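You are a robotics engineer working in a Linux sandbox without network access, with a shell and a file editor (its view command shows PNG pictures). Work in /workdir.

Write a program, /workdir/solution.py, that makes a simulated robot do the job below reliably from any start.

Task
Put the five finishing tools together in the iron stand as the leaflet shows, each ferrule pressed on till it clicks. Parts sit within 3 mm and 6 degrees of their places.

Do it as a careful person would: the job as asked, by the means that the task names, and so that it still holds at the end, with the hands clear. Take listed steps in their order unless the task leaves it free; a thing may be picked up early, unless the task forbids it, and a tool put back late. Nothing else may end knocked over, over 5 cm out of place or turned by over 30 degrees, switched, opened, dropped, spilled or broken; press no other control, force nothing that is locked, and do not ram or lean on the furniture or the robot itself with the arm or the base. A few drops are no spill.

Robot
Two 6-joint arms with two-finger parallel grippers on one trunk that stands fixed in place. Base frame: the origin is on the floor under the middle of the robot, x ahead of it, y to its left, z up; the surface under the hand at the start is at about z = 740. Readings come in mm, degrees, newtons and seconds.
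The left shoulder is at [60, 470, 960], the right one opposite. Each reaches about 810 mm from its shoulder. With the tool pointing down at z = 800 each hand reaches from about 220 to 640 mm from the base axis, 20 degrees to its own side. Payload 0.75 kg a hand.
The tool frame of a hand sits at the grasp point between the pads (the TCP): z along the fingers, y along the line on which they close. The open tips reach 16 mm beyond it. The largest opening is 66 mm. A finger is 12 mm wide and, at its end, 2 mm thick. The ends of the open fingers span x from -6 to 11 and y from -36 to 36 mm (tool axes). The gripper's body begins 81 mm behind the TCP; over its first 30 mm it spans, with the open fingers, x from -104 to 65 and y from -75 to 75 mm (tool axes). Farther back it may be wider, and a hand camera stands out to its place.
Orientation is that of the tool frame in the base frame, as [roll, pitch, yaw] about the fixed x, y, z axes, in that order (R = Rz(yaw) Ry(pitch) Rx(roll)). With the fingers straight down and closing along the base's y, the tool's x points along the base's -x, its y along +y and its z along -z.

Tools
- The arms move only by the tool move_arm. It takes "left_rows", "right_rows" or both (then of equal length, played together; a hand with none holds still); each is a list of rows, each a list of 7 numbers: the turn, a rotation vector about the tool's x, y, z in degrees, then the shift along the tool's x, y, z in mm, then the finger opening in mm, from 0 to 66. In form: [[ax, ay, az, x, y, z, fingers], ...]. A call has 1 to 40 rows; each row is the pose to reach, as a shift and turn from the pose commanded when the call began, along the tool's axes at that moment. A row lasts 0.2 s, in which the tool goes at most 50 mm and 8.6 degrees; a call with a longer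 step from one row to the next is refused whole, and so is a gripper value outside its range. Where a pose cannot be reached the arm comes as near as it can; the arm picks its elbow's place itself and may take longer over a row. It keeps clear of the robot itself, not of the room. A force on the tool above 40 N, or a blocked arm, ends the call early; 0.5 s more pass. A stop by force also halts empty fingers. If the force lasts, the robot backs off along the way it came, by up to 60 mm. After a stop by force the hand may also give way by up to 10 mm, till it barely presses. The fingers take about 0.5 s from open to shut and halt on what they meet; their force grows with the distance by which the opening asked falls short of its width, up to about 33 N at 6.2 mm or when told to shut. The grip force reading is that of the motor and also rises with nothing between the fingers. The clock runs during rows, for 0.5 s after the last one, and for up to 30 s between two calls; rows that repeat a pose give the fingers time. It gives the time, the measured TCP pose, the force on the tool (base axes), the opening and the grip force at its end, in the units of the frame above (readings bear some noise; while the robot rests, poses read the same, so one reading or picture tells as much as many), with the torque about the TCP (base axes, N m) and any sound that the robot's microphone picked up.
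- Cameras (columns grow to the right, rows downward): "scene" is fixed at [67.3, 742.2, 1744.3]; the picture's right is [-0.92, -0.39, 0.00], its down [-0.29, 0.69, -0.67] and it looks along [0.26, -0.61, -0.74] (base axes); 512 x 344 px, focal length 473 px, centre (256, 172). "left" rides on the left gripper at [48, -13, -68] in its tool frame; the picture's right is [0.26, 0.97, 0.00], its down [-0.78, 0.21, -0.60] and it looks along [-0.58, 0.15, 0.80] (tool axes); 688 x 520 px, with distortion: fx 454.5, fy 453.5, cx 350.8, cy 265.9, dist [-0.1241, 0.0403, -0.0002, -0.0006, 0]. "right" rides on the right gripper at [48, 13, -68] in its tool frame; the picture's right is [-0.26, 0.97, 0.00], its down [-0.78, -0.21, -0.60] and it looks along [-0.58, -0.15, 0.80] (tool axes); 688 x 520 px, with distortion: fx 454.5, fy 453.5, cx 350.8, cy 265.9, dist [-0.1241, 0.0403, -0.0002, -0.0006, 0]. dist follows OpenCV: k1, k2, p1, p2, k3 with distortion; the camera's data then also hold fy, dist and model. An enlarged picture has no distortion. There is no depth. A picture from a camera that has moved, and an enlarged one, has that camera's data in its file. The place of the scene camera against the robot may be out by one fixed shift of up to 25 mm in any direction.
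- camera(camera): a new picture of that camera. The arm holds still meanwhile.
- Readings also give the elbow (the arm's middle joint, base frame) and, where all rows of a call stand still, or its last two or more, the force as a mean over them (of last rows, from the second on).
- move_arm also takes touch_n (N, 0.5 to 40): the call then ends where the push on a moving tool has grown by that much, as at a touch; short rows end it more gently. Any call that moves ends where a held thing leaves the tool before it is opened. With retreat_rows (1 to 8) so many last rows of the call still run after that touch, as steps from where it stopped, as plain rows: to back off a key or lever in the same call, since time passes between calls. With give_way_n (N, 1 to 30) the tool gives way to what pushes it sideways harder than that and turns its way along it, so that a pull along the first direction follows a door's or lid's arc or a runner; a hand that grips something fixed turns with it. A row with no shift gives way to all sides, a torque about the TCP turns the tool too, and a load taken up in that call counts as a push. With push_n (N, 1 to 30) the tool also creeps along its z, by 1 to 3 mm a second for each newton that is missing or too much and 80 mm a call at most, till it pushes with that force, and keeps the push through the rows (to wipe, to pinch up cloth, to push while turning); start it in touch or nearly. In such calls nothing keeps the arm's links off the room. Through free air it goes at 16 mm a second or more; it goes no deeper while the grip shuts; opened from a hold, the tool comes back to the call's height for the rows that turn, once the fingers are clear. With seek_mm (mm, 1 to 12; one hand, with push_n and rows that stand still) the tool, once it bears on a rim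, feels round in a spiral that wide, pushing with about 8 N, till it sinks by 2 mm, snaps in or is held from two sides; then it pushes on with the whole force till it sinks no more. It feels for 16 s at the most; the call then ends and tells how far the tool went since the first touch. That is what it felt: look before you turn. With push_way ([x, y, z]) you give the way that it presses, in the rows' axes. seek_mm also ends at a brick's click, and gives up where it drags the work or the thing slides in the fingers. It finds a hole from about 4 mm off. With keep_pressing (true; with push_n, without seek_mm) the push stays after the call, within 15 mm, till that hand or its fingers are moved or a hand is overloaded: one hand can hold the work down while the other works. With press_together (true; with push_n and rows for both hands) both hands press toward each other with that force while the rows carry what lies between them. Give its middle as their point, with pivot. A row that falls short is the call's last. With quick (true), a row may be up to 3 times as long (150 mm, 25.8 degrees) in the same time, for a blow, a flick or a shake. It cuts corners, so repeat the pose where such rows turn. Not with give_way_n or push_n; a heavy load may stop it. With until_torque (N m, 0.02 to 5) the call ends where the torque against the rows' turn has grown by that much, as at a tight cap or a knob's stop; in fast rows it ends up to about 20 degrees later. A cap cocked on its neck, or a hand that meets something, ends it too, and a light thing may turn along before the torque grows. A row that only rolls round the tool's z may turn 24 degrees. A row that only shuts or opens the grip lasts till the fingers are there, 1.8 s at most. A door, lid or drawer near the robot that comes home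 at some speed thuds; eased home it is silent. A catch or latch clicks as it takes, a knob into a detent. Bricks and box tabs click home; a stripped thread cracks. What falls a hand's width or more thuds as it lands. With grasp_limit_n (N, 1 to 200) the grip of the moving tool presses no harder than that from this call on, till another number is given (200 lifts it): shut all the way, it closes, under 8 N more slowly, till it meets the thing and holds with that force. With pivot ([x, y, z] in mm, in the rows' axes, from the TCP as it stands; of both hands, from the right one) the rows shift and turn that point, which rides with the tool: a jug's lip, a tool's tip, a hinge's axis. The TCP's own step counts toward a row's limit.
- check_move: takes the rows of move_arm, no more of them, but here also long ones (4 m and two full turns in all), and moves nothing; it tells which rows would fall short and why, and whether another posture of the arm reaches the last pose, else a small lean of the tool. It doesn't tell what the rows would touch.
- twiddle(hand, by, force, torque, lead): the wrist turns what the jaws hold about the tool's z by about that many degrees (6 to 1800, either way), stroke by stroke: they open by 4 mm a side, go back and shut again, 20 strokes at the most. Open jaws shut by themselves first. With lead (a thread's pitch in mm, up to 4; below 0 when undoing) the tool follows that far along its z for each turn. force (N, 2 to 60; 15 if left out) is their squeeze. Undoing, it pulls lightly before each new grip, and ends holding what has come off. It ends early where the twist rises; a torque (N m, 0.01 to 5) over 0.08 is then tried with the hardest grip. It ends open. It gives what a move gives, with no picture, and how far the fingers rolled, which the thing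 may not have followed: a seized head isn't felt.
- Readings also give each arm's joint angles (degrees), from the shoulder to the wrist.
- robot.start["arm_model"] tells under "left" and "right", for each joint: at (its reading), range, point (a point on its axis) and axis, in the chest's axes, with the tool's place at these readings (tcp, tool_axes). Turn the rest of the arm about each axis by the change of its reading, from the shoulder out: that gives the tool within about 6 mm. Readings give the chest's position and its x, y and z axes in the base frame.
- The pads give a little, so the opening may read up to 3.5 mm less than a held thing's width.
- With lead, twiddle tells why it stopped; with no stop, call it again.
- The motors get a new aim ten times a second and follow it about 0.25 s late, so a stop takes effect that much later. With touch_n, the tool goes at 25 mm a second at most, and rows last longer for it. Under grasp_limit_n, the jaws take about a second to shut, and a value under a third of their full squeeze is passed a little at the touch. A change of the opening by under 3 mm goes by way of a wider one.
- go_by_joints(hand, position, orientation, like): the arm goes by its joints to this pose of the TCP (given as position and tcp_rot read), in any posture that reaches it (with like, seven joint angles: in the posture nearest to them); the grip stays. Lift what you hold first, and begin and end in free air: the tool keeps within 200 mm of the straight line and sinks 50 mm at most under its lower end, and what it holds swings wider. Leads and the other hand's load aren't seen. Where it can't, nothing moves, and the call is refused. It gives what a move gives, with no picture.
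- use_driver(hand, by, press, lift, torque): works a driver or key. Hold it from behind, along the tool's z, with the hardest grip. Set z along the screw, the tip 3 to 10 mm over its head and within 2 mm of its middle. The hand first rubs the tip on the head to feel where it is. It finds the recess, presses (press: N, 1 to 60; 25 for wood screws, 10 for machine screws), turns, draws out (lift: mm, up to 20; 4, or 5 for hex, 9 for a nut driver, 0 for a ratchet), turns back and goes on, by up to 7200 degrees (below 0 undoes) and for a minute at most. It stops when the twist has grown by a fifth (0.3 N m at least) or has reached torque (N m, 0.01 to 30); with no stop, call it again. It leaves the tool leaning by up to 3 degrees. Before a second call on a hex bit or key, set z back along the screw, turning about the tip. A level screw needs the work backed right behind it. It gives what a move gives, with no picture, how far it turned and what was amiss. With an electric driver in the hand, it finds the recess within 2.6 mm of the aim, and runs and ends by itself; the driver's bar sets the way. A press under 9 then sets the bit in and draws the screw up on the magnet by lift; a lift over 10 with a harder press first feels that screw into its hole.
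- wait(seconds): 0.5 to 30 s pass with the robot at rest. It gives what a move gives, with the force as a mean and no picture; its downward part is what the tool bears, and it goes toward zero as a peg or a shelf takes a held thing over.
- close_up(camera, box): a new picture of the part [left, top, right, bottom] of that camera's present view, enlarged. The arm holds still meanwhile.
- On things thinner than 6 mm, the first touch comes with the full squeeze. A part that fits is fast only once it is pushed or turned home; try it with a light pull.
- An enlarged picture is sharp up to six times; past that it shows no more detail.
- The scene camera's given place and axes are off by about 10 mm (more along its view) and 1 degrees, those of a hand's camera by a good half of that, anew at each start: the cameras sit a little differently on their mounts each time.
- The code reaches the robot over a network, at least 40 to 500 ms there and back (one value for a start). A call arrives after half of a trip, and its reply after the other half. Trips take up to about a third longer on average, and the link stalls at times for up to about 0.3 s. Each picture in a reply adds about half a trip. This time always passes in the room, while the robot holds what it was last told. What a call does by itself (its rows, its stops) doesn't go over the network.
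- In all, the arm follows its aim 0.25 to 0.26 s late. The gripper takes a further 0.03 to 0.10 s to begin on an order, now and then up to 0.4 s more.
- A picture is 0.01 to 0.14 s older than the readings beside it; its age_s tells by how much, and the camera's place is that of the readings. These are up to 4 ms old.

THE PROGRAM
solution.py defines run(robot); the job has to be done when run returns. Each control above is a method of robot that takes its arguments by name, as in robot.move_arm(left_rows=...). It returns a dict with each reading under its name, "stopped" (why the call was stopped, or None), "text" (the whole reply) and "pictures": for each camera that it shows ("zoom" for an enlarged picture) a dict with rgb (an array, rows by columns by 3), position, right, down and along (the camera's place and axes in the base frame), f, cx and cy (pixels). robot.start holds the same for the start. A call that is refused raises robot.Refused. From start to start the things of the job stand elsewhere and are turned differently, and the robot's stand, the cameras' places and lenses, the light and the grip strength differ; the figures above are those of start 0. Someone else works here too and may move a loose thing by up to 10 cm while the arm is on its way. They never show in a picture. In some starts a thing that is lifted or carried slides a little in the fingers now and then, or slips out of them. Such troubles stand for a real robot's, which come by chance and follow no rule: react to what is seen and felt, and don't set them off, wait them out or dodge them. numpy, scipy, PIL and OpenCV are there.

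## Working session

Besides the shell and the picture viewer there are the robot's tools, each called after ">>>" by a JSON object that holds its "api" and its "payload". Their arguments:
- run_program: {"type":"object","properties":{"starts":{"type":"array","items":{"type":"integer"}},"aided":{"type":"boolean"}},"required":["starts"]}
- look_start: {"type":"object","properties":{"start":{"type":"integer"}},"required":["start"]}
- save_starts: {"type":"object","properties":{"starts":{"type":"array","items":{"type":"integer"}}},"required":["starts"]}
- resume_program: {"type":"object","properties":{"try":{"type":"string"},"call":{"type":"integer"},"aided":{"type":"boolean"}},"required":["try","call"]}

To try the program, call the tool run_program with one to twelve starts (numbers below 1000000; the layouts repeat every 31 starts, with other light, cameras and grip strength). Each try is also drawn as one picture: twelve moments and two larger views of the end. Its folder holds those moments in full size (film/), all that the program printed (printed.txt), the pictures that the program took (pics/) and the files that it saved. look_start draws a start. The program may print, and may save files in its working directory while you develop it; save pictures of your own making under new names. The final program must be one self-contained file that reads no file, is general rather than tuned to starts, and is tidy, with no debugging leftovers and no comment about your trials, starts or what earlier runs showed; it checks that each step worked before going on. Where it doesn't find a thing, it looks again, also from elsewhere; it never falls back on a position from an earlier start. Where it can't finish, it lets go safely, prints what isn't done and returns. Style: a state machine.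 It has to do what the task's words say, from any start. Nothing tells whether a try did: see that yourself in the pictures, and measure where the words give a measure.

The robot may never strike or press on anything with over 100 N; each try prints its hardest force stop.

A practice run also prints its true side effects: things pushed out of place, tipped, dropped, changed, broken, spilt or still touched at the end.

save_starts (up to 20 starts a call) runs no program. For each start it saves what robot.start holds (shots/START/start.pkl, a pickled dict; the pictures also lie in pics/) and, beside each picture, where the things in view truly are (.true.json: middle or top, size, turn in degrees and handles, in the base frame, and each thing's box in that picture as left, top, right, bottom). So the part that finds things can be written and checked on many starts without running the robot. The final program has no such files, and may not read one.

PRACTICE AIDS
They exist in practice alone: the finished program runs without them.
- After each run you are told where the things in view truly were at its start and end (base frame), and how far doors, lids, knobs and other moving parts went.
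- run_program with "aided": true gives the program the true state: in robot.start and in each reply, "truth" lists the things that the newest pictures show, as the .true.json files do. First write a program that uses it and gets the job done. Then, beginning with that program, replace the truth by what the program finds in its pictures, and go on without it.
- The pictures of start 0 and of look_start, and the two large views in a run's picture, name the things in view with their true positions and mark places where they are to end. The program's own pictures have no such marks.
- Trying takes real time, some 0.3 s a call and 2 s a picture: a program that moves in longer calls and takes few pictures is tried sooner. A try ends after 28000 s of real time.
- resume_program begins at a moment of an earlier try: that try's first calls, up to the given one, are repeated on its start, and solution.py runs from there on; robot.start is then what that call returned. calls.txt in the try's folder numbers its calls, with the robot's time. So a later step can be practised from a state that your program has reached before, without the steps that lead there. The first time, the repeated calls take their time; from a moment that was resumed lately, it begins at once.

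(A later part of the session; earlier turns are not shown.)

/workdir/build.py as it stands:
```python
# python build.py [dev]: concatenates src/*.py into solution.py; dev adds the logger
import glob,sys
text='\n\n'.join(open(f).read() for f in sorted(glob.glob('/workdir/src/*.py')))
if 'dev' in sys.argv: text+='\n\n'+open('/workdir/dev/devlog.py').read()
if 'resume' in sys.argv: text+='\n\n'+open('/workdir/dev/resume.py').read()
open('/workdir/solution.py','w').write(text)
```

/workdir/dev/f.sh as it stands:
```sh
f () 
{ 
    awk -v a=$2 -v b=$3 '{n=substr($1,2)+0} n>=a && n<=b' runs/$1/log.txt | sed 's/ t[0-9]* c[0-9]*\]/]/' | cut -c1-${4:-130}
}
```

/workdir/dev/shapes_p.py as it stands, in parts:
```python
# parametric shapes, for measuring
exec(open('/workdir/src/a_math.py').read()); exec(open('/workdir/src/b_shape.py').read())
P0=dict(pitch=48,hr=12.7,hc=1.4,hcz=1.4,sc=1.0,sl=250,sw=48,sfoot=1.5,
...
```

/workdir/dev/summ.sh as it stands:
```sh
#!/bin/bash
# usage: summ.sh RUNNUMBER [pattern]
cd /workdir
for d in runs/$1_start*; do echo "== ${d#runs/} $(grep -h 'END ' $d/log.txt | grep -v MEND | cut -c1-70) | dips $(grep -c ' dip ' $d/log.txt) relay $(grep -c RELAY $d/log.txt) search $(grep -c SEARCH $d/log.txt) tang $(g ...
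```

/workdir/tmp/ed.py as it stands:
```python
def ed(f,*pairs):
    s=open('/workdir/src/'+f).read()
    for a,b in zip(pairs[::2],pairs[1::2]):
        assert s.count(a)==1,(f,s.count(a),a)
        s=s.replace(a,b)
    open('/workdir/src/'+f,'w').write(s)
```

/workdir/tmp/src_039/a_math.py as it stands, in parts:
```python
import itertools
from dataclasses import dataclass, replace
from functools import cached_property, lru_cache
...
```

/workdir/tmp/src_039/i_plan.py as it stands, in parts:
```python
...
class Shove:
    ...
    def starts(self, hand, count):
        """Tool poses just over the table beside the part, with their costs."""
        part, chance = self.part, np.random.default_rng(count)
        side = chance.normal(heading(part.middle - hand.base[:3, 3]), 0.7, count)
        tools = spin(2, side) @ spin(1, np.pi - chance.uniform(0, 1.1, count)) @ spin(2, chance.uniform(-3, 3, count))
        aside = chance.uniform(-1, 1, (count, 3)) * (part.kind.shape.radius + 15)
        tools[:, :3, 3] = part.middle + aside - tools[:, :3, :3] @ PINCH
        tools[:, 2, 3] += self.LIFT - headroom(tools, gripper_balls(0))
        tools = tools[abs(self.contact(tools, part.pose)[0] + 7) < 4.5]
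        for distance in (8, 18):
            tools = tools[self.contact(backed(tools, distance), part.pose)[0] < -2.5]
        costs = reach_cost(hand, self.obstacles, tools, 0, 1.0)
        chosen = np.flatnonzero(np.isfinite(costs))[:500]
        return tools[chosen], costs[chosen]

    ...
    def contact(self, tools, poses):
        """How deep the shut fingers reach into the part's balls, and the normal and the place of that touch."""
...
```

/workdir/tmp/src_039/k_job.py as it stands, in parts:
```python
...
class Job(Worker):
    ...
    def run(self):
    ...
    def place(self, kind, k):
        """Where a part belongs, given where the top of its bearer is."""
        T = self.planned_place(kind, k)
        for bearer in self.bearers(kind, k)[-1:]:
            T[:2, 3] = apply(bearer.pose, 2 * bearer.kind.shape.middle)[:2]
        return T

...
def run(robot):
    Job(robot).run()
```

```bash
cd /workdir && python - <<'E'
import sys; sys.path.insert(0,'tmp')
from ed import ed
ed('a_math.py','import itertools\nfrom dataclasses','''"""Puts the five finishing tools together in the iron stand, in the leaflet's order: handles, ferrules, heads.

The hands' cameras find each thing by laying a model of its shape onto their pictures. One Kalman filter keeps the
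things' poses together with the errors of the arms' readings, so that a held part can be steered onto its place.

The job is the state machine in class Job, at the end of this file. Its main way is

    begin -> survey -> find_stand -> choose -> pick_up -> weigh_up -> fit -> seat -> release -> check
                                     |  ^-------------------------------------------------------------'
                                     '-> review (all parts are in)

and its side states are

    search          a part is missing: looks again, also from elsewhere
    shove, relay    a part cannot be taken or fitted as it lies: pushes it free, or sets it down anew
    doubt_stand     the stand is not seen where it was
    mend            a fitted part sits too high or is turned
    recover         a move was stopped, or a part has moved, slid or slipped out
"""

import itertools
from dataclasses''')
ed('i_plan.py','''        tools = tools[abs(self.contact(tools, part.pose)[0] + 7) < 4.5]
''','''        depths = np.concatenate([self.contact(some, part.pose)[0] for some in np.array_split(tools, 30)])
        tools = tools[abs(depths + 7) < 4.5]
''')
E
sed -n 1,22p src/a_math.py; grep -l CRASH runs/0[23]*/log.txt; ls dev; sed -n 1,40p dev/mocks.sh
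```

```text
"""Puts the five finishing tools together in the iron stand, in the leaflet's order: handles, ferrules, heads.

The hands' cameras find each thing by laying a model of its shape onto their pictures. One Kalman filter keeps the
things' poses together with the errors of the arms' readings, so that a held part can be steered onto its place.

The job is the state machine in class Job, at the end of this file. Its main way is

    begin -> survey -> find_stand -> choose -> pick_up -> weigh_up -> fit -> seat -> release -> check
                                     |  ^-------------------------------------------------------------'
                                     '-> review (all parts are in)

and its side states are

    search          a part is missing: looks again, also from elsewhere
    shove, relay    a part cannot be taken or fitted as it lies: pushes it free, or sets it down anew
    doubt_stand     the stand is not seen where it was
    mend            a fitted part sits too high or is turned
    recover         a move was stopped, or a part has moved, slid or slipped out
"""

import itertools
from dataclasses import dataclass, replace
runs/021_start32/log.txt
runs/021_start33/log.txt
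runs/021_start35/log.txt
runs/021_start38/log.txt
runs/021_start42/log.txt
runs/021_start48/log.txt
runs/021_start49/log.txt
runs/021_start50/log.txt
runs/021_start54/log.txt
runs/021_start58/log.txt
runs/036_start157/log.txt
__pycache__
ba.py
base.py
cal0.py
data.py
devlog.py
exp.py
f.sh
feas.py
kin0.py
layouts.pkl
lib.py
mock.py
mocks.sh
mont.py
refine.py
replay.py
resume.py
shapes_p.py
snap.py
snap2.py
stats.py
summ.sh
t1.py
t2.py
t3.py
t_chart.py
t_col.py
t_corner.py
t_corner2.py
t_find.py
t_held.py
t_ident.py
t_lean.py
t_mos.py
t_replay.py
t_shove.py
t_swing.py
t_swing2.py
t_track.py
top.py
#!/bin/bash
# usage: mocks.sh L1 L2 ... (two at a time)
cd /workdir; export OMP_NUM_THREADS=1
printf "%s\n" "$@" | xargs -P2 -I{} sh -c 'timeout 900 python dev/mock.py {} > tmp/m{}.txt 2>&1'
for k in "$@"; do echo "== $k: $(grep -c touch tmp/m$k.txt) touches; $(grep -v touch tmp/m$k.txt | cut -c1-400)"; grep -h "MISHAP\|CRASH\|END \|Error\|RELAY\|SEARCH\|CAPPED" tmp/mock$k/log.txt | grep -v MEND | cut -c1-110 | head -14; done
```

```bash
cd /workdir && python - <<'E'
import sys; sys.path.insert(0,'tmp')
from ed import ed
ed('a_math.py','''The job is the state machine in class Job, at the end of this file. Its main way is

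    begin -> survey -> find_stand -> choose -> pick_up -> weigh_up -> fit -> seat -> release -> check
                                     |  ^-------------------------------------------------------------'
                                     '-> review (all parts are in)

and its side states are
''','''The job is the state machine in class Job, at the end of this file. Its main states are

    at first        begin -> survey -> find_stand
    for each part   choose -> pick_up -> weigh_up -> fit -> seat -> release -> check
    at last         review, then the hands withdraw

and its side states are
''')
E
grep -A8 CRASH runs/036_start157/log.txt | tail -8 | cut -c1-150; cat dev/t_shove.py | head -30; grep -B6 -m1 SHOVE runs/039_start161/log.txt | cut -c1-140
```

```text
  File "solution.py", line 2951, in run
    try: j.run()
         ~~~~~^^
  File "solution.py", line 2425, in run
    state = state()
  File "solution.py", line 2948, in begin
    globals().update(j=j,w=w,h=h,spy=spy); exec(open('/workdir/tmp/RESUME.py').read(),globals())
                                           ~~~~^^^^^^^^^^^^^^^^^^^^^^^^^^^^^^^^^^^^^^^^^^^^^^^^^
import sys,time; sys.path.insert(0,'/workdir/dev')
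from t_corner import *; from top import top
ims=[]
for a in sys.argv[1:]:
    run,n,name=a.split(':'); w,h,d=load(run,n,True); w.digest(h,d)
    part=[t for t in w.things if t.kind.name==name and t.loose][0]; ob=Obstacles([t for t in w.things if t is not part and not t.holder],w.chart)
    print(a,part.middle,'pick',g(Pick(w.hands,ob,part,count=12000),part)); t=time.time(); s=Shove(w.hands,ob,part)
    print(f' {time.time()-t:.1f}s cost {s.cost:.1f}')
    if s.cost>99: continue
    T=part.pose@s.grasp; print(' ',s.hand.side,'tilt',round(np.arccos(-T[2,2])/DEG),'stroke',s.stroke,'move',np.round(gap(part.pose,s.result)/[1,1,1,DEG,DEG,DEG]),'scatter',round(s.scatter(T,s.stroke)),'then pick',round(Pick(w.hands,ob,Thing(part.kind,s.result)).cost,1))
    tip=np.concatenate([finger_rings(k)[1] for k in(1,-1)]); mid=np.concatenate([np.linspace(*finger_rings(k),3)[1] for k in(1,-1)])
    ex=[apply(s.result,p) for p in part.kind.shape.pieces[:3]]+[apply(T,tip),apply(T,mid),apply(T,tip)+s.stroke]; x,y=part.middle[:2]
    ims.append(top(w,(x-90,x+90,y-100,y+100),2,ex))
mont(ims,min(4,len(ims)),400,sys.argv[1:])
[120 t302 c96]   set down [281.2 157.7 742.5]
[122 t311 c96]  pic60 wide l cros*:0.75/0.9
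[125 t316 c96]   press 4.2 went 2.2 [-0.5  0.9 -0.4  0.4 -0.1 -0.1] F [-1.9  1.9  3.5]
[126 t317 c96]   press 2.0 went -0.1 [-0.4  0.7 -0.5  0.3 -0.1 -0.1] F [-7.2  8.8  5.8]
[132 t326 c96]  pic61 wide l cros:0.75/0.4
[132 t326 c96] CHOOSE 
[132 t326 c137] SHOVE star[611.8 -61.7 747.9] right cost 19.5 [24.0  0.0  0.0] -> [628.6 -65.3 747.9]
```

```bash
cd /workdir && export OMP_NUM_THREADS=1 && /usr/bin/time -f "%M kB %e s" python dev/t_shove.py 039_start161:61:star 2>&1 | tail -6 || python dev/t_shove.py 039_start161:61:star
```

```text
bash: line 302: /usr/bin/time: No such file or directory
```

```bash
cd /workdir && export OMP_NUM_THREADS=1 && python - <<'E'
import subprocess,resource
print(subprocess.run('python dev/t_shove.py 039_start161:61:star',shell=True,capture_output=True,text=True).stdout[-600:])
print(resource.getrusage(resource.RUSAGE_CHILDREN).ru_maxrss/1000,'MB')
E
```

```text
039_start161:61:star [611.82 -61.70 747.94] pick right 15.1 w13 lean 63 askew 0 z [ 0.27  0.49 -0.83] y [ 0.06  0.85  0.52]
 41.4s cost 15.5
  right tilt 43 stroke [-28.53  -9.27   0.00] move [-20.00   1.00   0.00  -0.00  -0.00   3.00] scatter 0 then pick 10.9

433.1 MB
```

```bash
cd /workdir && python build.py dev && df -h /workdir | tail -1
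```

```text
/dev/vda        252G   20G   63G  24% /
```

>>> {"api": "run_program", "payload": {"starts": [172,173,174,175,176,177,178,179,180,181,182,183]}}

```text
start 172: the program ran to its end; ended at 994 s after 698 calls; force stops 0; side effects: none; picture: runs/040_start172/film.png
truly, at the start (base frame, mm): iron tool stand middle [611.0, 62.0, 757.0], turned 82.0 degrees; red handle middle [666.0, 406.0, 785.0], turned -125.0 degrees; star head middle [490.0, -51.0, 749.0], turned -105.0 degrees; yellow handle middle [334.0, 244.0, 785.0], turned -57.0 degrees; ring head middle [470.0, -199.0, 748.0], turned 36.0 degrees; green handle middle [537.0, 200.0, 785.0], turned 109.0 degrees; bar head middle [323.0, -98.0, 746.0], turned -123.0 degrees; blue handle middle [586.0, 246.0, 785.0], turned 152.0 degrees; cross head middle [377.0, 5.0, 748.0], turned 157.0 degrees; white handle middle [530.0, 264.0, 785.0], turned -21.0 degrees; triangle head middle [523.0, 51.0, 750.0], turned -39.0 degrees; ferrule middle [576.0, 349.0, 747.0], turned 61.0 degrees; ferrule middle [425.0, 95.0, 747.0], turned -105.0 degrees; ferrule middle [680.0, -213.0, 747.0], turned -147.0 degrees; ferrule middle [493.0, 121.0, 747.0], turned 150.0 degrees; ferrule middle [529.0, 309.0, 747.0], turned 84.0 degrees
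truly, at the end (base frame, mm): iron tool stand middle [611.0, 62.0, 757.0], turned 82.0 degrees; red handle middle [597.0, -37.0, 795.0], turned -111.0 degrees; star head middle [595.0, -37.0, 845.0], turned 82.0 degrees; yellow handle middle [603.0, 12.0, 795.0], turned -145.0 degrees; ring head middle [604.0, 12.0, 845.0], turned 112.0 degrees; green handle middle [611.0, 62.0, 795.0], turned 47.0 degrees; bar head middle [611.0, 62.0, 845.0], turned 81.0 degrees; blue handle middle [618.0, 111.0, 795.0], turned 144.0 degrees; cross head middle [618.0, 111.0, 845.0], turned 81.0 degrees; white handle middle [625.0, 161.0, 795.0], turned -24.0 degrees; triangle head middle [623.0, 161.0, 845.0], turned 81.0 degrees; ferrule middle [618.0, 111.0, 833.0], turned -68.0 degrees; ferrule middle [597.0, -37.0, 833.0], turned -125.0 degrees; ferrule middle [625.0, 161.0, 833.0], turned -168.0 degrees; ferrule middle [603.0, 12.0, 833.0], turned -164.0 degrees; ferrule middle [611.0, 62.0, 833.0], turned -19.0 degrees

start 173: the program ran to its end; ended at 1063 s after 694 calls; force stops 0; side effects: none; picture: runs/040_start173/film.png
truly, at the start (base frame, mm): iron tool stand middle [510.0, 30.0, 757.0], turned -90.0 degrees; red handle middle [410.0, 243.0, 785.0], turned 114.0 degrees; star head middle [579.0, -252.0, 749.0], turned -111.0 degrees; yellow handle middle [436.0, 134.0, 785.0], turned -98.0 degrees; ring head middle [370.0, 142.0, 748.0], turned -5.0 degrees; green handle middle [616.0, 294.0, 785.0], turned -173.0 degrees; bar head middle [666.0, -214.0, 746.0], turned -170.0 degrees; blue handle middle [486.0, 204.0, 785.0], turned -102.0 degrees; cross head middle [326.0, -80.0, 748.0], turned -70.0 degrees; white handle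 middle [376.0, 26.0, 785.0], turned -103.0 degrees; triangle head middle [561.0, -48.0, 750.0], turned -179.0 degrees; ferrule middle [428.0, 324.0, 747.0], turned -123.0 degrees; ferrule middle [305.0, 28.0, 747.0], turned 154.0 degrees; ferrule middle [410.0, -44.0, 747.0], turned -5.0 degrees; ferrule middle [503.0, -273.0, 747.0], turned 97.0 degrees; ferrule middle [290.0, 151.0, 747.0], turned -5.0 degrees
truly, at the end (base frame, mm): iron tool stand middle [510.0, 30.0, 757.0], turned -90.0 degrees; red handle middle [510.0, 130.0, 795.0], turned 115.0 degrees; star head middle [509.0, 129.0, 845.0], turned 126.0 degrees; yellow handle middle [510.0, 80.0, 795.0], turned -128.0 degrees; ring head middle [510.0, 80.0, 845.0], turned 133.0 degrees; green handle middle [510.0, 30.0, 795.0], turned 124.0 degrees; bar head middle [510.0, 29.0, 845.0], turned 90.0 degrees; blue handle middle [510.0, -20.0, 795.0], turned 23.0 degrees; cross head middle [510.0, -20.0, 845.0], turned 91.0 degrees; white handle middle [510.0, -70.0, 795.0], turned -122.0 degrees; triangle head middle [509.0, -72.0, 845.0], turned 150.0 degrees; ferrule middle [510.0, 130.0, 833.0], turned 9.0 degrees; ferrule middle [510.0, 80.0, 833.0], turned 137.0 degrees; ferrule middle [510.0, -20.0, 833.0], turned 26.0 degrees; ferrule middle [510.0, -70.0, 833.0], turned 108.0 degrees; ferrule middle [510.0, 30.0, 833.0], turned 116.0 degrees
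truly, parts that move: brown mailer left inner wall turns from 90 (shut) to 0 (open) degrees: -0 at the start, -0 to -0 on the way, -0 at the end

start 174: the program ran to its end; ended at 1282 s after 727 calls; force stops 0; side effects: none; picture: runs/040_start174/film.png
truly, at the start (base frame, mm): iron tool stand middle [526.0, 75.0, 757.0], turned -76.0 degrees; red handle middle [615.0, 41.0, 785.0], turned -152.0 degrees; star head middle [341.0, 74.0, 749.0], turned 59.0 degrees; yellow handle middle [648.0, 332.0, 785.0], turned -53.0 degrees; ring head middle [434.0, -28.0, 748.0], turned 9.0 degrees; green handle middle [314.0, 327.0, 785.0], turned 124.0 degrees; bar head middle [630.0, 143.0, 746.0], turned -83.0 degrees; blue handle middle [397.0, 262.0, 785.0], turned 178.0 degrees; cross head middle [524.0, -168.0, 748.0], turned 43.0 degrees; white handle middle [302.0, 175.0, 785.0], turned 164.0 degrees; triangle head middle [617.0, -24.0, 750.0], turned -165.0 degrees; ferrule middle [439.0, 286.0, 747.0], turned 168.0 degrees; ferrule middle [421.0, 209.0, 747.0], turned -131.0 degrees; ferrule middle [531.0, 280.0, 747.0], turned 47.0 degrees; ferrule middle [623.0, -188.0, 747.0], turned -84.0 degrees; ferrule middle [312.0, -118.0, 747.0], turned -4.0 degrees
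truly, at the end (base frame, mm): iron tool stand middle [527.0, 75.0, 757.0], turned -76.0 degrees; red handle middle [502.0, 172.0, 795.0], turned -37.0 degrees; star head middle [501.0, 171.0, 845.0], turned 140.0 degrees; yellow handle middle [514.0, 124.0, 795.0], turned -101.0 degrees; ring head middle [514.0, 124.0, 845.0], turned 129.0 degrees; green handle middle [526.0, 76.0, 795.0], turned -129.0 degrees; bar head middle [527.0, 76.0, 845.0], turned 104.0 degrees; blue handle middle [539.0, 27.0, 795.0], turned 107.0 degrees; cross head middle [539.0, 27.0, 845.0], turned -166.0 degrees; white handle middle [552.0, -21.0, 795.0], turned 138.0 degrees; triangle head middle [551.0, -24.0, 845.0], turned 164.0 degrees; ferrule middle [526.0, 76.0, 833.0], turned 152.0 degrees; ferrule middle [502.0, 172.0, 833.0], turned 132.0 degrees; ferrule middle [514.0, 124.0, 833.0], turned 91.0 degrees; ferrule middle [552.0, -21.0, 833.0], turned -48.0 degrees; ferrule middle [539.0, 27.0, 833.0], turned 50.0 degrees
truly, parts that move: brown mailer left inner wall turns from 90 (shut) to 0 (open) degrees: -0 at the start, -0 to -0 on the way, -0 at the end; brown mailer left wall top turns from 90 (shut) to 0 (open) degrees: -0 at the start, -0 to -0 on the way, -0 at the end; brown mailer left outer wall turns from 90 (shut) to 0 (open) degrees: -0 at the start, -0 to -0 on the way, -0 at the end

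start 175: the program ran to its end; ended at 994 s after 698 calls; force stops 0; side effects: none; picture: runs/040_start175/film.png
truly, at the start (base frame, mm): iron tool stand middle [553.0, 56.0, 757.0], turned 87.0 degrees; red handle middle [383.0, 210.0, 785.0], turned -54.0 degrees; star head middle [558.0, -217.0, 749.0], turned -62.0 degrees; yellow handle middle [728.0, 368.0, 785.0], turned -123.0 degrees; ring head middle [575.0, -168.0, 748.0], turned 6.0 degrees; green handle middle [465.0, 232.0, 785.0], turned 60.0 degrees; bar head middle [479.0, -207.0, 746.0], turned -33.0 degrees; blue handle middle [662.0, 379.0, 785.0], turned -54.0 degrees; cross head middle [364.0, 54.0, 748.0], turned 130.0 degrees; white handle middle [441.0, 97.0, 785.0], turned -150.0 degrees; triangle head middle [692.0, -180.0, 750.0], turned -17.0 degrees; ferrule middle [491.0, 175.0, 747.0], turned -103.0 degrees; ferrule middle [377.0, -21.0, 747.0], turned 122.0 degrees; ferrule middle [356.0, -71.0, 747.0], turned 154.0 degrees; ferrule middle [361.0, -177.0, 747.0], turned 67.0 degrees; ferrule middle [412.0, -149.0, 747.0], turned -70.0 degrees
truly, at the end (base frame, mm): iron tool stand middle [553.0, 56.0, 757.0], turned 87.0 degrees; red handle middle [547.0, -43.0, 795.0], turned 160.0 degrees; star head middle [547.0, -43.0, 845.0], turned 87.0 degrees; yellow handle middle [550.0, 6.0, 795.0], turned 174.0 degrees; ring head middle [551.0, 6.0, 845.0], turned 45.0 degrees; green handle middle [553.0, 56.0, 795.0], turned 86.0 degrees; bar head middle [553.0, 56.0, 845.0], turned 87.0 degrees; blue handle middle [556.0, 106.0, 795.0], turned -86.0 degrees; cross head middle [556.0, 106.0, 845.0], turned -3.0 degrees; white handle middle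 [559.0, 156.0, 795.0], turned -135.0 degrees; triangle head middle [556.0, 156.0, 845.0], turned 86.0 degrees; ferrule middle [553.0, 56.0, 833.0], turned -105.0 degrees; ferrule middle [547.0, -43.0, 833.0], turned 104.0 degrees; ferrule middle [550.0, 6.0, 833.0], turned 167.0 degrees; ferrule middle [559.0, 156.0, 833.0], turned 160.0 degrees; ferrule middle [556.0, 106.0, 833.0], turned 6.0 degrees

start 176: the program ran to its end; ended at 1204 s after 663 calls; force stops 0; side effects: none; picture: runs/040_start176/film.png
truly, at the start (base frame, mm): iron tool stand middle [507.0, -3.0, 757.0], turned -93.0 degrees; red handle middle [436.0, 83.0, 785.0], turned 78.0 degrees; star head middle [574.0, 154.0, 749.0], turned 8.0 degrees; yellow handle middle [463.0, 194.0, 785.0], turned -148.0 degrees; ring head middle [316.0, -133.0, 748.0], turned 13.0 degrees; green handle middle [379.0, 102.0, 785.0], turned -161.0 degrees; bar head middle [580.0, -282.0, 746.0], turned -107.0 degrees; blue handle middle [326.0, 0.0, 785.0], turned -81.0 degrees; cross head middle [436.0, -111.0, 748.0], turned -129.0 degrees; white handle middle [320.0, 66.0, 785.0], turned 1.0 degrees; triangle head middle [446.0, -238.0, 750.0], turned 71.0 degrees; ferrule middle [581.0, 91.0, 747.0], turned 64.0 degrees; ferrule middle [299.0, 261.0, 747.0], turned 54.0 degrees; ferrule middle [466.0, 267.0, 747.0], turned -93.0 degrees; ferrule middle [577.0, 45.0, 747.0], turned 127.0 degrees; ferrule middle [373.0, 25.0, 747.0], turned -174.0 degrees
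truly, at the end (base frame, mm): iron tool stand middle [507.0, -3.0, 757.0], turned -93.0 degrees; red handle middle [513.0, 97.0, 795.0], turned 75.0 degrees; star head middle [514.0, 98.0, 845.0], turned -21.0 degrees; yellow handle middle [510.0, 47.0, 795.0], turned -171.0 degrees; ring head middle [510.0, 48.0, 845.0], turned 108.0 degrees; green handle middle [508.0, -3.0, 795.0], turned -171.0 degrees; bar head middle [508.0, -3.0, 845.0], turned 87.0 degrees; blue handle middle [504.0, -53.0, 795.0], turned -98.0 degrees; cross head middle [504.0, -53.0, 845.0], turned 176.0 degrees; white handle middle [501.0, -103.0, 795.0], turned -16.0 degrees; triangle head middle [499.0, -106.0, 845.0], turned 146.0 degrees; ferrule middle [501.0, -103.0, 833.0], turned 88.0 degrees; ferrule middle [504.0, -53.0, 833.0], turned -72.0 degrees; ferrule middle [508.0, -3.0, 833.0], turned 4.0 degrees; ferrule middle [510.0, 47.0, 833.0], turned 103.0 degrees; ferrule middle [513.0, 97.0, 833.0], turned 179.0 degrees
truly, parts that move: brown mailer left inner wall turns from 90 (shut) to 0 (open) degrees: -0 at the start, -0 to -0 on the way, -0 at the end

start 177: the program ran to its end; ended at 981 s after 689 calls; force stops 0; side effects: none; picture: runs/040_start177/film.png
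truly, at the start (base frame, mm): iron tool stand middle [493.0, 17.0, 757.0], turned -88.0 degrees; red handle middle [291.0, 273.0, 785.0], turned 122.0 degrees; star head middle [578.0, -225.0, 749.0], turned 135.0 degrees; yellow handle middle [398.0, 6.0, 785.0], turned -18.0 degrees; ring head middle [572.0, 110.0, 748.0], turned -45.0 degrees; green handle middle [525.0, 204.0, 785.0], turned 170.0 degrees; bar head middle [443.0, -250.0, 746.0], turned -178.0 degrees; blue handle middle [429.0, 165.0, 785.0], turned 118.0 degrees; cross head middle [663.0, -259.0, 748.0], turned 93.0 degrees; white handle middle [429.0, -87.0, 785.0], turned -151.0 degrees; triangle head middle [327.0, -110.0, 750.0], turned 31.0 degrees; ferrule middle [464.0, 249.0, 747.0], turned 114.0 degrees; ferrule middle [412.0, 57.0, 747.0], turned 62.0 degrees; ferrule middle [334.0, 91.0, 747.0], turned -75.0 degrees; ferrule middle [511.0, -266.0, 747.0], turned 103.0 degrees; ferrule middle [563.0, -54.0, 747.0], turned 57.0 degrees
truly, at the end (base frame, mm): iron tool stand middle [493.0, 17.0, 757.0], turned -88.0 degrees; red handle middle [490.0, 117.0, 795.0], turned 41.0 degrees; star head middle [490.0, 116.0, 845.0], turned 129.0 degrees; yellow handle middle [491.0, 67.0, 795.0], turned -15.0 degrees; ring head middle [492.0, 67.0, 845.0], turned 115.0 degrees; green handle middle [494.0, 17.0, 795.0], turned 126.0 degrees; bar head middle [494.0, 17.0, 845.0], turned 92.0 degrees; blue handle middle [495.0, -33.0, 795.0], turned -121.0 degrees; cross head middle [495.0, -33.0, 845.0], turned 92.0 degrees; white handle middle [497.0, -83.0, 795.0], turned -166.0 degrees; triangle head middle [495.0, -86.0, 845.0], turned 152.0 degrees; ferrule middle [490.0, 117.0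, 833.0], turned 61.0 degrees; ferrule middle [494.0, 17.0, 833.0], turned 13.0 degrees; ferrule middle [491.0, 67.0, 833.0], turned -60.0 degrees; ferrule middle [495.0, -33.0, 833.0], turned 82.0 degrees; ferrule middle [497.0, -83.0, 833.0], turned 40.0 degrees

start 178: the program ran to its end; ended at 1006 s after 651 calls; force stops 0; side effects: none; picture: runs/040_start178/film.png
truly, at the start (base frame, mm): iron tool stand middle [341.0, -84.0, 757.0], turned 173.0 degrees; red handle middle [447.0, 237.0, 785.0], turned 124.0 degrees; star head middle [412.0, 131.0, 749.0], turned -2.0 degrees; yellow handle middle [580.0, -42.0, 785.0], turned -9.0 degrees; ring head middle [546.0, 34.0, 748.0], turned 69.0 degrees; green handle middle [626.0, 321.0, 785.0], turned 61.0 degrees; bar head middle [518.0, -47.0, 746.0], turned -107.0 degrees; blue handle middle [535.0, 288.0, 785.0], turned 124.0 degrees; cross head middle [554.0, -264.0, 748.0], turned -74.0 degrees; white handle middle [487.0, 107.0, 785.0], turned -143.0 degrees; triangle head middle [355.0, -237.0, 750.0], turned 132.0 degrees; ferrule middle [510.0, 186.0, 747.0], turned -67.0 degrees; ferrule middle [537.0, 118.0, 747.0], turned 171.0 degrees; ferrule middle [351.0, 116.0, 747.0], turned 74.0 degrees; ferrule middle [313.0, 76.0, 747.0], turned 96.0 degrees; ferrule middle [554.0, 165.0, 747.0], turned 33.0 degrees
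truly, at the end (base frame, mm): iron tool stand middle [341.0, -84.0, 757.0], turned 173.0 degrees; red handle middle [441.0, -97.0, 795.0], turned -44.0 degrees; star head middle [442.0, -95.0, 845.0], turned -43.0 degrees; yellow handle middle [391.0, -90.0, 795.0], turned -131.0 degrees; ring head middle [391.0, -91.0, 845.0], turned 21.0 degrees; green handle middle [341.0, -84.0, 795.0], turned 11.0 degrees; bar head middle [341.0, -84.0, 845.0], turned 172.0 degrees; blue handle middle [292.0, -78.0, 795.0], turned 76.0 degrees; cross head middle [292.0, -78.0, 845.0], turned 173.0 degrees; white handle middle [242.0, -72.0, 795.0], turned -169.0 degrees; triangle head middle [241.0, -75.0, 845.0], turned 171.0 degrees; ferrule middle [441.0, -97.0, 833.0], turned 11.0 degrees; ferrule middle [391.0, -90.0, 833.0], turned 143.0 degrees; ferrule middle [292.0, -78.0, 833.0], turned 37.0 degrees; ferrule middle [242.0, -72.0, 833.0], turned 69.0 degrees; ferrule middle [341.0, -84.0, 833.0], turned -5.0 degrees

start 179: the program ran to its end; ended at 1010 s after 678 calls; force stops 0; side effects: none; picture: runs/040_start179/film.png
truly, at the start (base frame, mm): iron tool stand middle [510.0, 41.0, 757.0], turned -88.0 degrees; red handle middle [463.0, 250.0, 785.0], turned -116.0 degrees; star head middle [310.0, -43.0, 749.0], turned 130.0 degrees; yellow handle middle [440.0, 177.0, 785.0], turned 102.0 degrees; ring head middle [399.0, -54.0, 748.0], turned 96.0 degrees; green handle middle [575.0, 209.0, 785.0], turned 122.0 degrees; bar head middle [573.0, -276.0, 746.0], turned 149.0 degrees; blue handle middle [305.0, 191.0, 785.0], turned 123.0 degrees; cross head middle [376.0, -245.0, 748.0], turned -61.0 degrees; white handle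 middle [525.0, -116.0, 785.0], turned -177.0 degrees; triangle head middle [343.0, 72.0, 750.0], turned -131.0 degrees; ferrule middle [391.0, 323.0, 747.0], turned 168.0 degrees; ferrule middle [405.0, 11.0, 747.0], turned -21.0 degrees; ferrule middle [574.0, 260.0, 747.0], turned -45.0 degrees; ferrule middle [444.0, 33.0, 747.0], turned -85.0 degrees; ferrule middle [483.0, -233.0, 747.0], turned 162.0 degrees
truly, at the end (base frame, mm): iron tool stand middle [510.0, 41.0, 757.0], turned -88.0 degrees; red handle middle [506.0, 141.0, 795.0], turned -121.0 degrees; star head middle [506.0, 142.0, 845.0], turned -16.0 degrees; yellow handle middle [509.0, 91.0, 795.0], turned 84.0 degrees; ring head middle [509.0, 91.0, 845.0], turned 104.0 degrees; green handle middle [511.0, 41.0, 795.0], turned 70.0 degrees; bar head middle [511.0, 41.0, 845.0], turned 92.0 degrees; blue handle middle [513.0, -9.0, 795.0], turned -75.0 degrees; cross head middle [513.0, -9.0, 845.0], turned 93.0 degrees; white handle middle [514.0, -59.0, 795.0], turned -170.0 degrees; triangle head middle [512.0, -63.0, 845.0], turned 152.0 degrees; ferrule middle [511.0, 41.0, 833.0], turned 62.0 degrees; ferrule middle [514.0, -59.0, 833.0], turned 65.0 degrees; ferrule middle [509.0, 91.0, 833.0], turned -38.0 degrees; ferrule middle [506.0, 141.0, 833.0], turned -82.0 degrees; ferrule middle [513.0, -9.0, 833.0], turned 94.0 degrees

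start 180: the program ran to its end; ended at 1172 s after 734 calls; force stops 0; side effects: none; picture: runs/040_start180/film.png
truly, at the start (base frame, mm): iron tool stand middle [602.0, 44.0, 757.0], turned -88.0 degrees; red handle middle [459.0, 351.0, 785.0], turned -165.0 degrees; star head middle [344.0, -112.0, 749.0], turned -79.0 degrees; yellow handle middle [436.0, 209.0, 785.0], turned -5.0 degrees; ring head middle [516.0, -36.0, 748.0], turned -86.0 degrees; green handle middle [486.0, 68.0, 785.0], turned -83.0 degrees; bar head middle [639.0, -203.0, 746.0], turned -18.0 degrees; blue handle middle [439.0, 40.0, 785.0], turned 130.0 degrees; cross head middle [432.0, -60.0, 748.0], turned 137.0 degrees; white handle middle [350.0, 52.0, 785.0], turned 28.0 degrees; triangle head middle [477.0, -206.0, 750.0], turned -113.0 degrees; ferrule middle [358.0, 120.0, 747.0], turned -90.0 degrees; ferrule middle [768.0, 374.0, 747.0], turned 83.0 degrees; ferrule middle [567.0, 263.0, 747.0], turned -50.0 degrees; ferrule middle [640.0, 330.0, 747.0], turned -114.0 degrees; ferrule middle [303.0, 149.0, 747.0], turned -90.0 degrees
truly, at the end (base frame, mm): iron tool stand middle [602.0, 44.0, 757.0], turned -88.0 degrees; red handle middle [599.0, 144.0, 795.0], turned -156.0 degrees; star head middle [599.0, 145.0, 845.0], turned -16.0 degrees; yellow handle middle [601.0, 94.0, 795.0], turned 121.0 degrees; ring head middle [601.0, 94.0, 845.0], turned 95.0 degrees; green handle middle [602.0, 44.0, 795.0], turned 7.0 degrees; bar head middle [601.0, 44.0, 845.0], turned 91.0 degrees; blue handle middle [604.0, -6.0, 795.0], turned 49.0 degrees; cross head middle [604.0, -7.0, 845.0], turned 91.0 degrees; white handle middle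 [605.0, -56.0, 795.0], turned -73.0 degrees; triangle head middle [603.0, -59.0, 845.0], turned 152.0 degrees; ferrule middle [605.0, -56.0, 833.0], turned -119.0 degrees; ferrule middle [602.0, 44.0, 833.0], turned -141.0 degrees; ferrule middle [599.0, 144.0, 833.0], turned -96.0 degrees; ferrule middle [601.0, 94.0, 833.0], turned -86.0 degrees; ferrule middle [604.0, -6.0, 833.0], turned 61.0 degrees

start 181: the program ran to its end; ended at 1088 s after 663 calls; force stops 0; side effects: none; picture: runs/040_start181/film.png
truly, at the start (base frame, mm): iron tool stand middle [481.0, 72.0, 757.0], turned -84.0 degrees; red handle middle [412.0, 172.0, 785.0], turned -70.0 degrees; star head middle [489.0, -236.0, 749.0], turned 46.0 degrees; yellow handle middle [392.0, -63.0, 785.0], turned -8.0 degrees; ring head middle [656.0, -213.0, 748.0], turned 20.0 degrees; green handle middle [540.0, 268.0, 785.0], turned -114.0 degrees; bar head middle [342.0, 164.0, 746.0], turned 100.0 degrees; blue handle middle [303.0, 245.0, 785.0], turned -180.0 degrees; cross head middle [362.0, 1.0, 748.0], turned 59.0 degrees; white handle middle [421.0, 341.0, 785.0], turned -18.0 degrees; triangle head middle [578.0, 163.0, 750.0], turned -4.0 degrees; ferrule middle [636.0, 331.0, 747.0], turned -154.0 degrees; ferrule middle [376.0, 95.0, 747.0], turned -178.0 degrees; ferrule middle [569.0, 102.0, 747.0], turned -144.0 degrees; ferrule middle [581.0, 7.0, 747.0], turned -144.0 degrees; ferrule middle [324.0, -128.0, 747.0], turned -148.0 degrees
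truly, at the end (base frame, mm): iron tool stand middle [481.0, 72.0, 757.0], turned -84.0 degrees; red handle middle [470.0, 172.0, 795.0], turned -72.0 degrees; star head middle [469.0, 171.0, 845.0], turned 132.0 degrees; yellow handle middle [476.0, 121.0, 795.0], turned 78.0 degrees; ring head middle [476.0, 121.0, 845.0], turned 101.0 degrees; green handle middle [481.0, 72.0, 795.0], turned -140.0 degrees; bar head middle [481.0, 72.0, 845.0], turned 98.0 degrees; blue handle middle [487.0, 22.0, 795.0], turned 108.0 degrees; cross head middle [487.0, 22.0, 845.0], turned -174.0 degrees; white handle middle [492.0, -28.0, 795.0], turned -102.0 degrees; triangle head middle [491.0, -31.0, 845.0], turned 156.0 degrees; ferrule middle [487.0, 22.0, 833.0], turned -129.0 degrees; ferrule middle [492.0, -28.0, 833.0], turned 166.0 degrees; ferrule middle [470.0, 172.0, 833.0], turned -119.0 degrees; ferrule middle [481.0, 72.0, 833.0], turned 126.0 degrees; ferrule middle [476.0, 121.0, 833.0], turned -56.0 degrees

start 182: the program ran to its end; ended at 1734 s after 1233 calls; force stops 0; side effects: none; picture: runs/040_start182/film.png
truly, at the start (base frame, mm): iron tool stand middle [538.0, 82.0, 757.0], turned -91.0 degrees; red handle middle [468.0, 18.0, 785.0], turned -148.0 degrees; star head middle [462.0, -216.0, 749.0], turned -124.0 degrees; yellow handle middle [609.0, 364.0, 785.0], turned 53.0 degrees; ring head middle [398.0, -76.0, 748.0], turned -70.0 degrees; green handle middle [398.0, 358.0, 785.0], turned 167.0 degrees; bar head middle [643.0, -191.0, 746.0], turned 15.0 degrees; blue handle middle [412.0, 154.0, 785.0], turned 49.0 degrees; cross head middle [630.0, 147.0, 748.0], turned 0.0 degrees; white handle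 middle [355.0, 53.0, 785.0], turned 83.0 degrees; triangle head middle [392.0, -155.0, 750.0], turned -176.0 degrees; ferrule middle [624.0, 31.0, 747.0], turned 33.0 degrees; ferrule middle [338.0, 159.0, 747.0], turned -61.0 degrees; ferrule middle [462.0, 117.0, 747.0], turned -66.0 degrees; ferrule middle [592.0, -27.0, 747.0], turned 75.0 degrees; ferrule middle [364.0, 246.0, 747.0], turned 66.0 degrees
truly, at the end (base frame, mm): iron tool stand middle [538.0, 82.0, 757.0], turned -91.0 degrees; red handle middle [540.0, 182.0, 795.0], turned -134.0 degrees; star head middle [540.0, 183.0, 845.0], turned -19.0 degrees; yellow handle middle [539.0, 132.0, 795.0], turned 5.0 degrees; ring head middle [539.0, 133.0, 845.0], turned 176.0 degrees; green handle middle [538.0, 82.0, 795.0], turned -123.0 degrees; bar head middle [539.0, 82.0, 845.0], turned 89.0 degrees; blue handle middle [538.0, 32.0, 795.0], turned -161.0 degrees; cross head middle [538.0, 33.0, 845.0], turned 90.0 degrees; white handle middle [537.0, -18.0, 795.0], turned 79.0 degrees; triangle head middle [535.0, -20.0, 845.0], turned 150.0 degrees; ferrule middle [539.0, 132.0, 833.0], turned -67.0 degrees; ferrule middle [537.0, -18.0, 833.0], turned -122.0 degrees; ferrule middle [538.0, 82.0, 833.0], turned -65.0 degrees; ferrule middle [540.0, 182.0, 833.0], turned -24.0 degrees; ferrule middle [538.0, 33.0, 833.0], turned -91.0 degrees
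truly, parts that move: brown mailer left inner wall turns from 90 (shut) to 0 (open) degrees: -0 at the start, -0 to -0 on the way, -0 at the end

start 183: the program ran to its end; ended at 1176 s after 728 calls; force stops 0; side effects: none; picture: runs/040_start183/film.png
truly, at the start (base frame, mm): iron tool stand middle [523.0, 47.0, 757.0], turned -92.0 degrees; red handle middle [506.0, 293.0, 785.0], turned -97.0 degrees; star head middle [365.0, -150.0, 749.0], turned -90.0 degrees; yellow handle middle [429.0, 30.0, 785.0], turned -115.0 degrees; ring head middle [375.0, -60.0, 748.0], turned 100.0 degrees; green handle middle [357.0, 86.0, 785.0], turned 44.0 degrees; bar head middle [422.0, 115.0, 746.0], turned 139.0 degrees; blue handle middle [394.0, 275.0, 785.0], turned -86.0 degrees; cross head middle [595.0, 65.0, 748.0], turned 179.0 degrees; white handle middle [539.0, 349.0, 785.0], turned 8.0 degrees; triangle head middle [348.0, -91.0, 750.0], turned -23.0 degrees; ferrule middle [625.0, 269.0, 747.0], turned -66.0 degrees; ferrule middle [470.0, 226.0, 747.0], turned 5.0 degrees; ferrule middle [549.0, 262.0, 747.0], turned 96.0 degrees; ferrule middle [625.0, 206.0, 747.0], turned -12.0 degrees; ferrule middle [568.0, -194.0, 747.0], turned -7.0 degrees
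truly, at the end (base frame, mm): iron tool stand middle [523.0, 47.0, 757.0], turned -92.0 degrees; red handle middle [527.0, 147.0, 795.0], turned -119.0 degrees; star head middle [528.0, 148.0, 845.0], turned -20.0 degrees; yellow handle middle [525.0, 97.0, 795.0], turned -130.0 degrees; ring head middle [526.0, 98.0, 845.0], turned 126.0 degrees; green handle middle [523.0, 48.0, 795.0], turned 32.0 degrees; bar head middle [523.0, 48.0, 845.0], turned 86.0 degrees; blue handle middle [522.0, -3.0, 795.0], turned 176.0 degrees; cross head middle [522.0, -2.0, 845.0], turned 89.0 degrees; white handle middle [521.0, -52.0, 795.0], turned 95.0 degrees; triangle head middle [519.0, -56.0, 845.0], turned 148.0 degrees; ferrule middle [523.0, 48.0, 833.0], turned -48.0 degrees; ferrule middle [527.0, 147.0, 833.0], turned 3.0 degrees; ferrule middle [525.0, 97.0, 833.0], turned 120.0 degrees; ferrule middle [522.0, -3.0, 833.0], turned -26.0 degrees; ferrule middle [521.0, -52.0, 833.0], turned -18.0 degrees
```

```bash
cd /workdir && dev/summ.sh 040 "" 110 24; cat runs/040_*/printed.txt | head
```

```text
== 040_start172 [698 t994 c117] END real 25 min, rss 259 MB | dips 20 relay 1 search 1 tang 0
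[61] DOUBT_STAND 
== 040_start173 [694 t1063 c162] END real 25 min, rss 413 MB | dips 17 relay 2 search 0 tang 1
[559] MISHAP grip the part has moved
== 040_start174 [727 t1281 c140] END real 28 min, rss 256 MB | dips 15 relay 3 search 1 tang 1
[407] MISHAP grip the part is not to be seen
== 040_start175 [698 t994 c125] END real 25 min, rss 251 MB | dips 18 relay 1 search 0 tang 0
[636] MISHAP grip the part is not to be seen
[642] MISHAP grip the part has moved
== 040_start176 [663 t1204 c161] END real 27 min, rss 256 MB | dips 18 relay 1 search 0 tang 0
== 040_start177 [689 t981 c127] END real 24 min, rss 255 MB | dips 20 relay 1 search 1 tang 0
== 040_start178 [651 t1006 c133] END real 24 min, rss 254 MB | dips 18 relay 0 search 1 tang 0
[438] STOPPED stopped in row 9 (left hand): the held thing left the tool; the commanded pose is now the measur
[440] MISHAP travel the move was stopped
== 040_start179 [678 t1010 c142] END real 24 min, rss 256 MB | dips 16 relay 0 search 2 tang 0
[232] MISHAP grip the part is not to be seen
[531] STOPPED stopped in row 9 (right hand): the held thing left the tool; the commanded pose is now the measu
[533] MISHAP travel the move was stopped
== 040_start180 [734 t1172 c126] END real 27 min, rss 254 MB | dips 16 relay 2 search 2 tang 0
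[669] MISHAP pick_up the part slipped out
[670] STOPPED stopped in row 1 (right hand): the held thing left the tool; the commanded pose is now the measu
[672] MISHAP recover the move was stopped
== 040_start181 [663 t1088 c135] END real 25 min, rss 255 MB | dips 18 relay 2 search 0 tang 0
[92] DOUBT_STAND 
== 040_start182 [1233 t1734 c253] END real 40 min, rss 398 MB | dips 45 relay 7 search 1 tang 0
[57] MISHAP grip the part is not to be seen
[66] MISHAP grip the part is not to be seen
[75] MISHAP grip the part is not to be seen
[84] MISHAP grip the part is not to be seen
[93] MISHAP grip the part is not to be seen
[736] MISHAP fit the part does not go in
[873] MISHAP fit the part does not go in
[1143] MEND the red tool's star
[1172] MEND the red tool's star
[1195] MEND the red tool's star
== 040_start183 [728 t1176 c152] END real 28 min, rss 264 MB | dips 21 relay 3 search 0 tang 0
[522] MISHAP fit the held part has shifted
```

```bash
cd /workdir && . dev/f.sh; f 040_start182 48 125 150 | grep -v "steer"; echo ....; f 040_start182 615 760 130 | grep -v "steer\|lift\|press"
```

```text
[48]  pic29 zoom l star:0.74/0.1
[48]   ident star [ 467.2 -209.1  748.7] 3 | 14.8 10.4 7.6 11.2 9.7
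[50]  pic30 wide l stan:0.80/0.0 red:0.64/0.0 blue:0.71/0.1 whit:0.69/0.3 gree:0.77/0.0 ferr:0.56/0.0 ferr:0.57/0.0
[50] CHOOSE 
[50] PICK ferrule[594.5 -18.5 746.7] right cost 25.4 w20 lean 37 cant 16 FETCH
[53]  pic31 wide r stan:0.92/0.0 bar:0.72/0.3 cros:0.81/0.5 ferr:0.77/0.2 ferr:0.73/0.1
[56]  pic32 wide r stan:0.76/0.0 ferr:0.76/0.0
[57]  pic33 zoom r stan:0.62/0.0 ferr:0.86/0.0
[57] MISHAP grip the part is not to be seen
[57] RECOVER 
[61]  pic34 wide r stan:0.93/0.0 bar:0.71/0.0 ferr:0.82/0.0 ferr:0.87/0.0
[61] CHOOSE 
[61] PICK ferrule[594.5 -18.2 746.7] right cost 35.9 w20 lean 38 cant 16 FETCH
[63]  pic35 wide r stan:0.92/0.0 bar:0.73/0.0 ferr:0.89/0.0 ferr:0.69/0.0
[65]  pic36 wide r stan:0.76/0.0 ferr:0.74/0.0
[66]  pic37 zoom r stan:0.62/0.0 ferr:0.85/0.0
[66] MISHAP grip the part is not to be seen
[66] RECOVER 
[70]  pic38 wide r stan:0.93/0.0 bar:0.69/0.0 ferr:0.82/0.0 ferr:0.90/0.0
[70] CHOOSE 
[70] PICK ferrule[594.5 -18.2 746.7] right cost 30.9 w20 lean 37 cant 17 FETCH
[72]  pic39 wide r stan:0.89/0.0 ferr:0.92/0.0 ferr:0.79/0.0
[74]  pic40 wide r stan:0.75/0.0 ferr:0.74/0.0
[75]  pic41 zoom r stan:0.64/0.0 ferr:0.84/0.0
[75] MISHAP grip the part is not to be seen
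[75] RECOVER 
[79]  pic42 wide r stan:0.93/0.0 bar:0.70/0.0 ferr:0.81/0.0 ferr:0.87/0.0
[79] CHOOSE 
[79] PICK ferrule[594.5 -18.1 746.7] right cost 34.9 w20 lean 37 cant 17 FETCH
[81]  pic43 wide r stan:0.91/0.0 ferr:0.93/0.0 ferr:0.78/0.0
[83]  pic44 wide r stan:0.77/0.0 ferr:0.78/0.0
[84]  pic45 zoom r stan:0.62/0.0 ferr:0.85/0.0
[84] MISHAP grip the part is not to be seen
[84] RECOVER 
[88]  pic46 wide r stan:0.93/0.0 bar:0.70/0.0 ferr:0.82/0.0 ferr:0.86/0.0
[88] CHOOSE 
[88] PICK ferrule[594.5 -18.1 746.7] right cost 39.2 w20 lean 37 cant 17 FETCH
[90]  pic47 wide r stan:0.91/0.0 ferr:0.90/0.0 ferr:0.83/0.0
[92]  pic48 wide r stan:0.77/0.0 ferr:0.79/0.0
[93]  pic49 zoom r stan:0.63/0.0 ferr:0.86/0.0
[93] MISHAP grip the part is not to be seen
[93] RECOVER 
[97]  pic50 wide r stan:0.92/0.0 bar:0.69/0.0 cros:0.65/0.1 ferr:0.82/0.0 ferr:0.85/0.0
[97] CHOOSE 
[97] PICK ferrule[594.5 -18.1 746.7] right cost 37.9 w20 lean 34 cant 12 FETCH
[99]  pic51 wide r stan:0.88/0.0 bar:0.74/0.0 cros:0.68/0.0 ferr:0.88/0.0 ferr:0.80/0.0
[101]  pic52 wide r stan:0.86/0.0 ferr:0.73/0.0
[102]  pic53 zoom r stan:0.88/0.0 ferr:0.67/0.0 ferr:0.84/0.0
[115]   width 19.1
[117] WEIGH_UP 
[118]  pic54 wide r stan:0.93/0.0 cros:0.73/0.0 ferr*:0.60/2.9 ferr:0.90/0.0
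[118]   turn cost inf lean 35 cant 3 pinch at [-1.9  0.0 12.2]
[118] RELAY 
[118]   turn cost inf lean 35 cant 3 pinch at [-1.9  0.0 12.2]
[118]   set down [ 320.0 -150.0  740.0]
[121]  pic55 wide r ferr*:0.78/0.2
[124]   press 5.1 went 3.3 [ 0.3  0.3 -0.3  0.3  0.1  0.0] F [-3.5 -4.4  5.5]
[125]   press 1.8 went -0.0 [ 0.1  0.2 -0.3  0.5  0.5 -0.9] F [-4.3 -5.1  1.9]
....
[615] WEIGH_UP 
[616]  pic148 zoom r bar*:0.57/0.9
[616]   ident bar [ 649.4 -181.1  781.5] 4 | 3.0 1.6 16.7 2.8 5.7
[616]   turn cost inf lean 79f cant 1 pinch at [-0.9  2.9 29.1]
[616] RELAY 
[616]   turn cost inf lean 79f cant 1 pinch at [-0.9  2.9 29.1]
[616]   set down [357.9 -99.4 746.5]
[618]  pic149 wide r bar*:0.63/0.2
[627]  pic150 wide r bar:0.76/1.1
[627] CHOOSE 
[627] PICK bar[349.5 -75.7 745.8] left cost 3.8 w13 lean 65f cant 0 slot
[630]  pic151 wide l tria:0.60/0.1 bar:0.75/0.4 star:0.63/0.5
[631]  pic152 zoom l tria:0.73/0.2 bar:0.66/0.2
[631]   ident bar [349.7 -75.3 746.2] 5 | 2.8 1.0 21.1 2.4 5.8
[633]  pic153 wide l tria:0.73/0.1 bar:0.70/0.4 star:0.63/0.3
[638]   width 11.7
[640] WEIGH_UP 
[641]  pic154 zoom l bar*:0.60/0.4
[641]   ident bar [349.4 -74.0 779.8] 6 | 1.0 -1.1 24.7 1.6 4.2
[641]   turn cost 3.0 lean 64f cant -0 pinch at [ 0.1  0.2 28.1]
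[641] FIT the green tool's bar
[643]  pic155 wide l gree^:0.69/0.1 bar*:0.65/0.7 cros:0.70/0.0 ring^:0.87/0.2 ferr^:0.93/0.1 ferr^:0.89/0.3
[647]  pic156 zoom l bar*:0.71/3.7 cros:0.75/0.0 ring^:0.74/0.1 ferr^:0.92/0.0
[658]   dip [0.8 0.4 0.1]
[661]  pic157 zoom l gree^:0.81/0.7 bar*:0.67/1.7 cros:0.74/0.0 ring^:0.73/0.1 ferr^:0.93/0.0
[672]   dip [ 0.5 -0.5  0.6]
[675]  pic158 zoom l gree^:0.74/0.3 bar*:0.63/0.8 cros:0.75/0.0 ring^:0.74/0.0 ferr^:0.93/1.0
[680]   dip [-0.1 -1.2  0.3]
[683]  pic159 zoom l gree^:0.91/0.5 bar*:0.67/0.3 cros:0.75/0.0 ring^:0.73/0.0 ferr^:0.93/1.2
[686]   dip [-1.1 -0.2  0.2]
[689]  pic160 zoom l gree^:0.90/0.1 bar*:0.69/0.5 cros:0.75/0.0 ring^:0.74/0.0 ferr^:0.94/0.1
[690]   dip [0.3 0.0 0.6]
[693]  pic161 zoom l bar*:0.68/0.8 cros:0.75/0.0 ring^:0.73/0.0 ferr^:0.94/0.1
[695]   dip [ 0.0  1.2 -0.1]
[698]  pic162 zoom l gree^:0.89/0.1 bar*:0.67/0.4 cros:0.74/0.0 ring^:0.75/0.0 ferr^:0.92/0.1
[704]   dip [-1.6 -0.1 -0.0]
[707]  pic163 zoom l bar*:0.70/0.8 cros:0.73/0.0 ring^:0.78/0.0 ferr^:0.94/0.0
[709]   dip [-0.5  0.9  0.3]
[712]  pic164 zoom l bar*:0.69/1.3 cros:0.74/0.0 ring^:0.74/0.0 ferr^:0.92/0.0
[714]   dip [ 1.0  0.0 -0.1]
[717]  pic165 zoom l gree^:0.89/0.0 bar*:0.60/1.0 cros:0.75/0.0 ring^:0.76/0.0 ferr^:0.92/0.1
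[721]   dip [ 0.6 -0.9 -0.2]
[724]  pic166 zoom l gree^:0.91/0.1 bar*:0.70/0.5 cros:0.74/0.0 ring^:0.74/0.0 ferr^:0.90/0.0
[727]   dip [-0.2  2.2  0.0]
[730]  pic167 zoom l gree^:0.90/0.1 bar*:0.69/0.6 cros:0.76/0.0 ring^:0.75/0.0 ferr^:0.92/0.1
[734]   dip [-0.1 -2.4 -0.0]
[736] MISHAP fit the part does not go in
[736] RECOVER 
[738] WEIGH_UP 
[739]  pic168 zoom l bar*:0.62/1.2 cros:0.80/0.0 ferr^:0.95/0.0
[739]   ident bar [540.5  87.5 900.3] 7 | 1.4 -1.6 28.2 2.6 5.3
[739]   turn cost 2.8 lean 69f cant -2 pinch at [ 0.7 -1.2 28.7]
[739] FIT the green tool's bar
[741]  pic169 wide l gree^:0.82/0.1 bar*:0.61/4.9 cros:0.74/0.0 ring^:0.93/0.0 ferr^:0.94/0.1 ferr^:0.90/0.1
[745]  pic170 zoom l bar*:0.64/3.7 cros:0.75/0.0 ring^:0.76/0.0 ferr^:0.94/0.0
[756]   dip [-0.4  1.0 -0.4]
[759]  pic171 zoom l bar*:0.72/1.2 cros:0.74/0.0 ring^:0.77/0.0 ferr^:0.93/0.0
```

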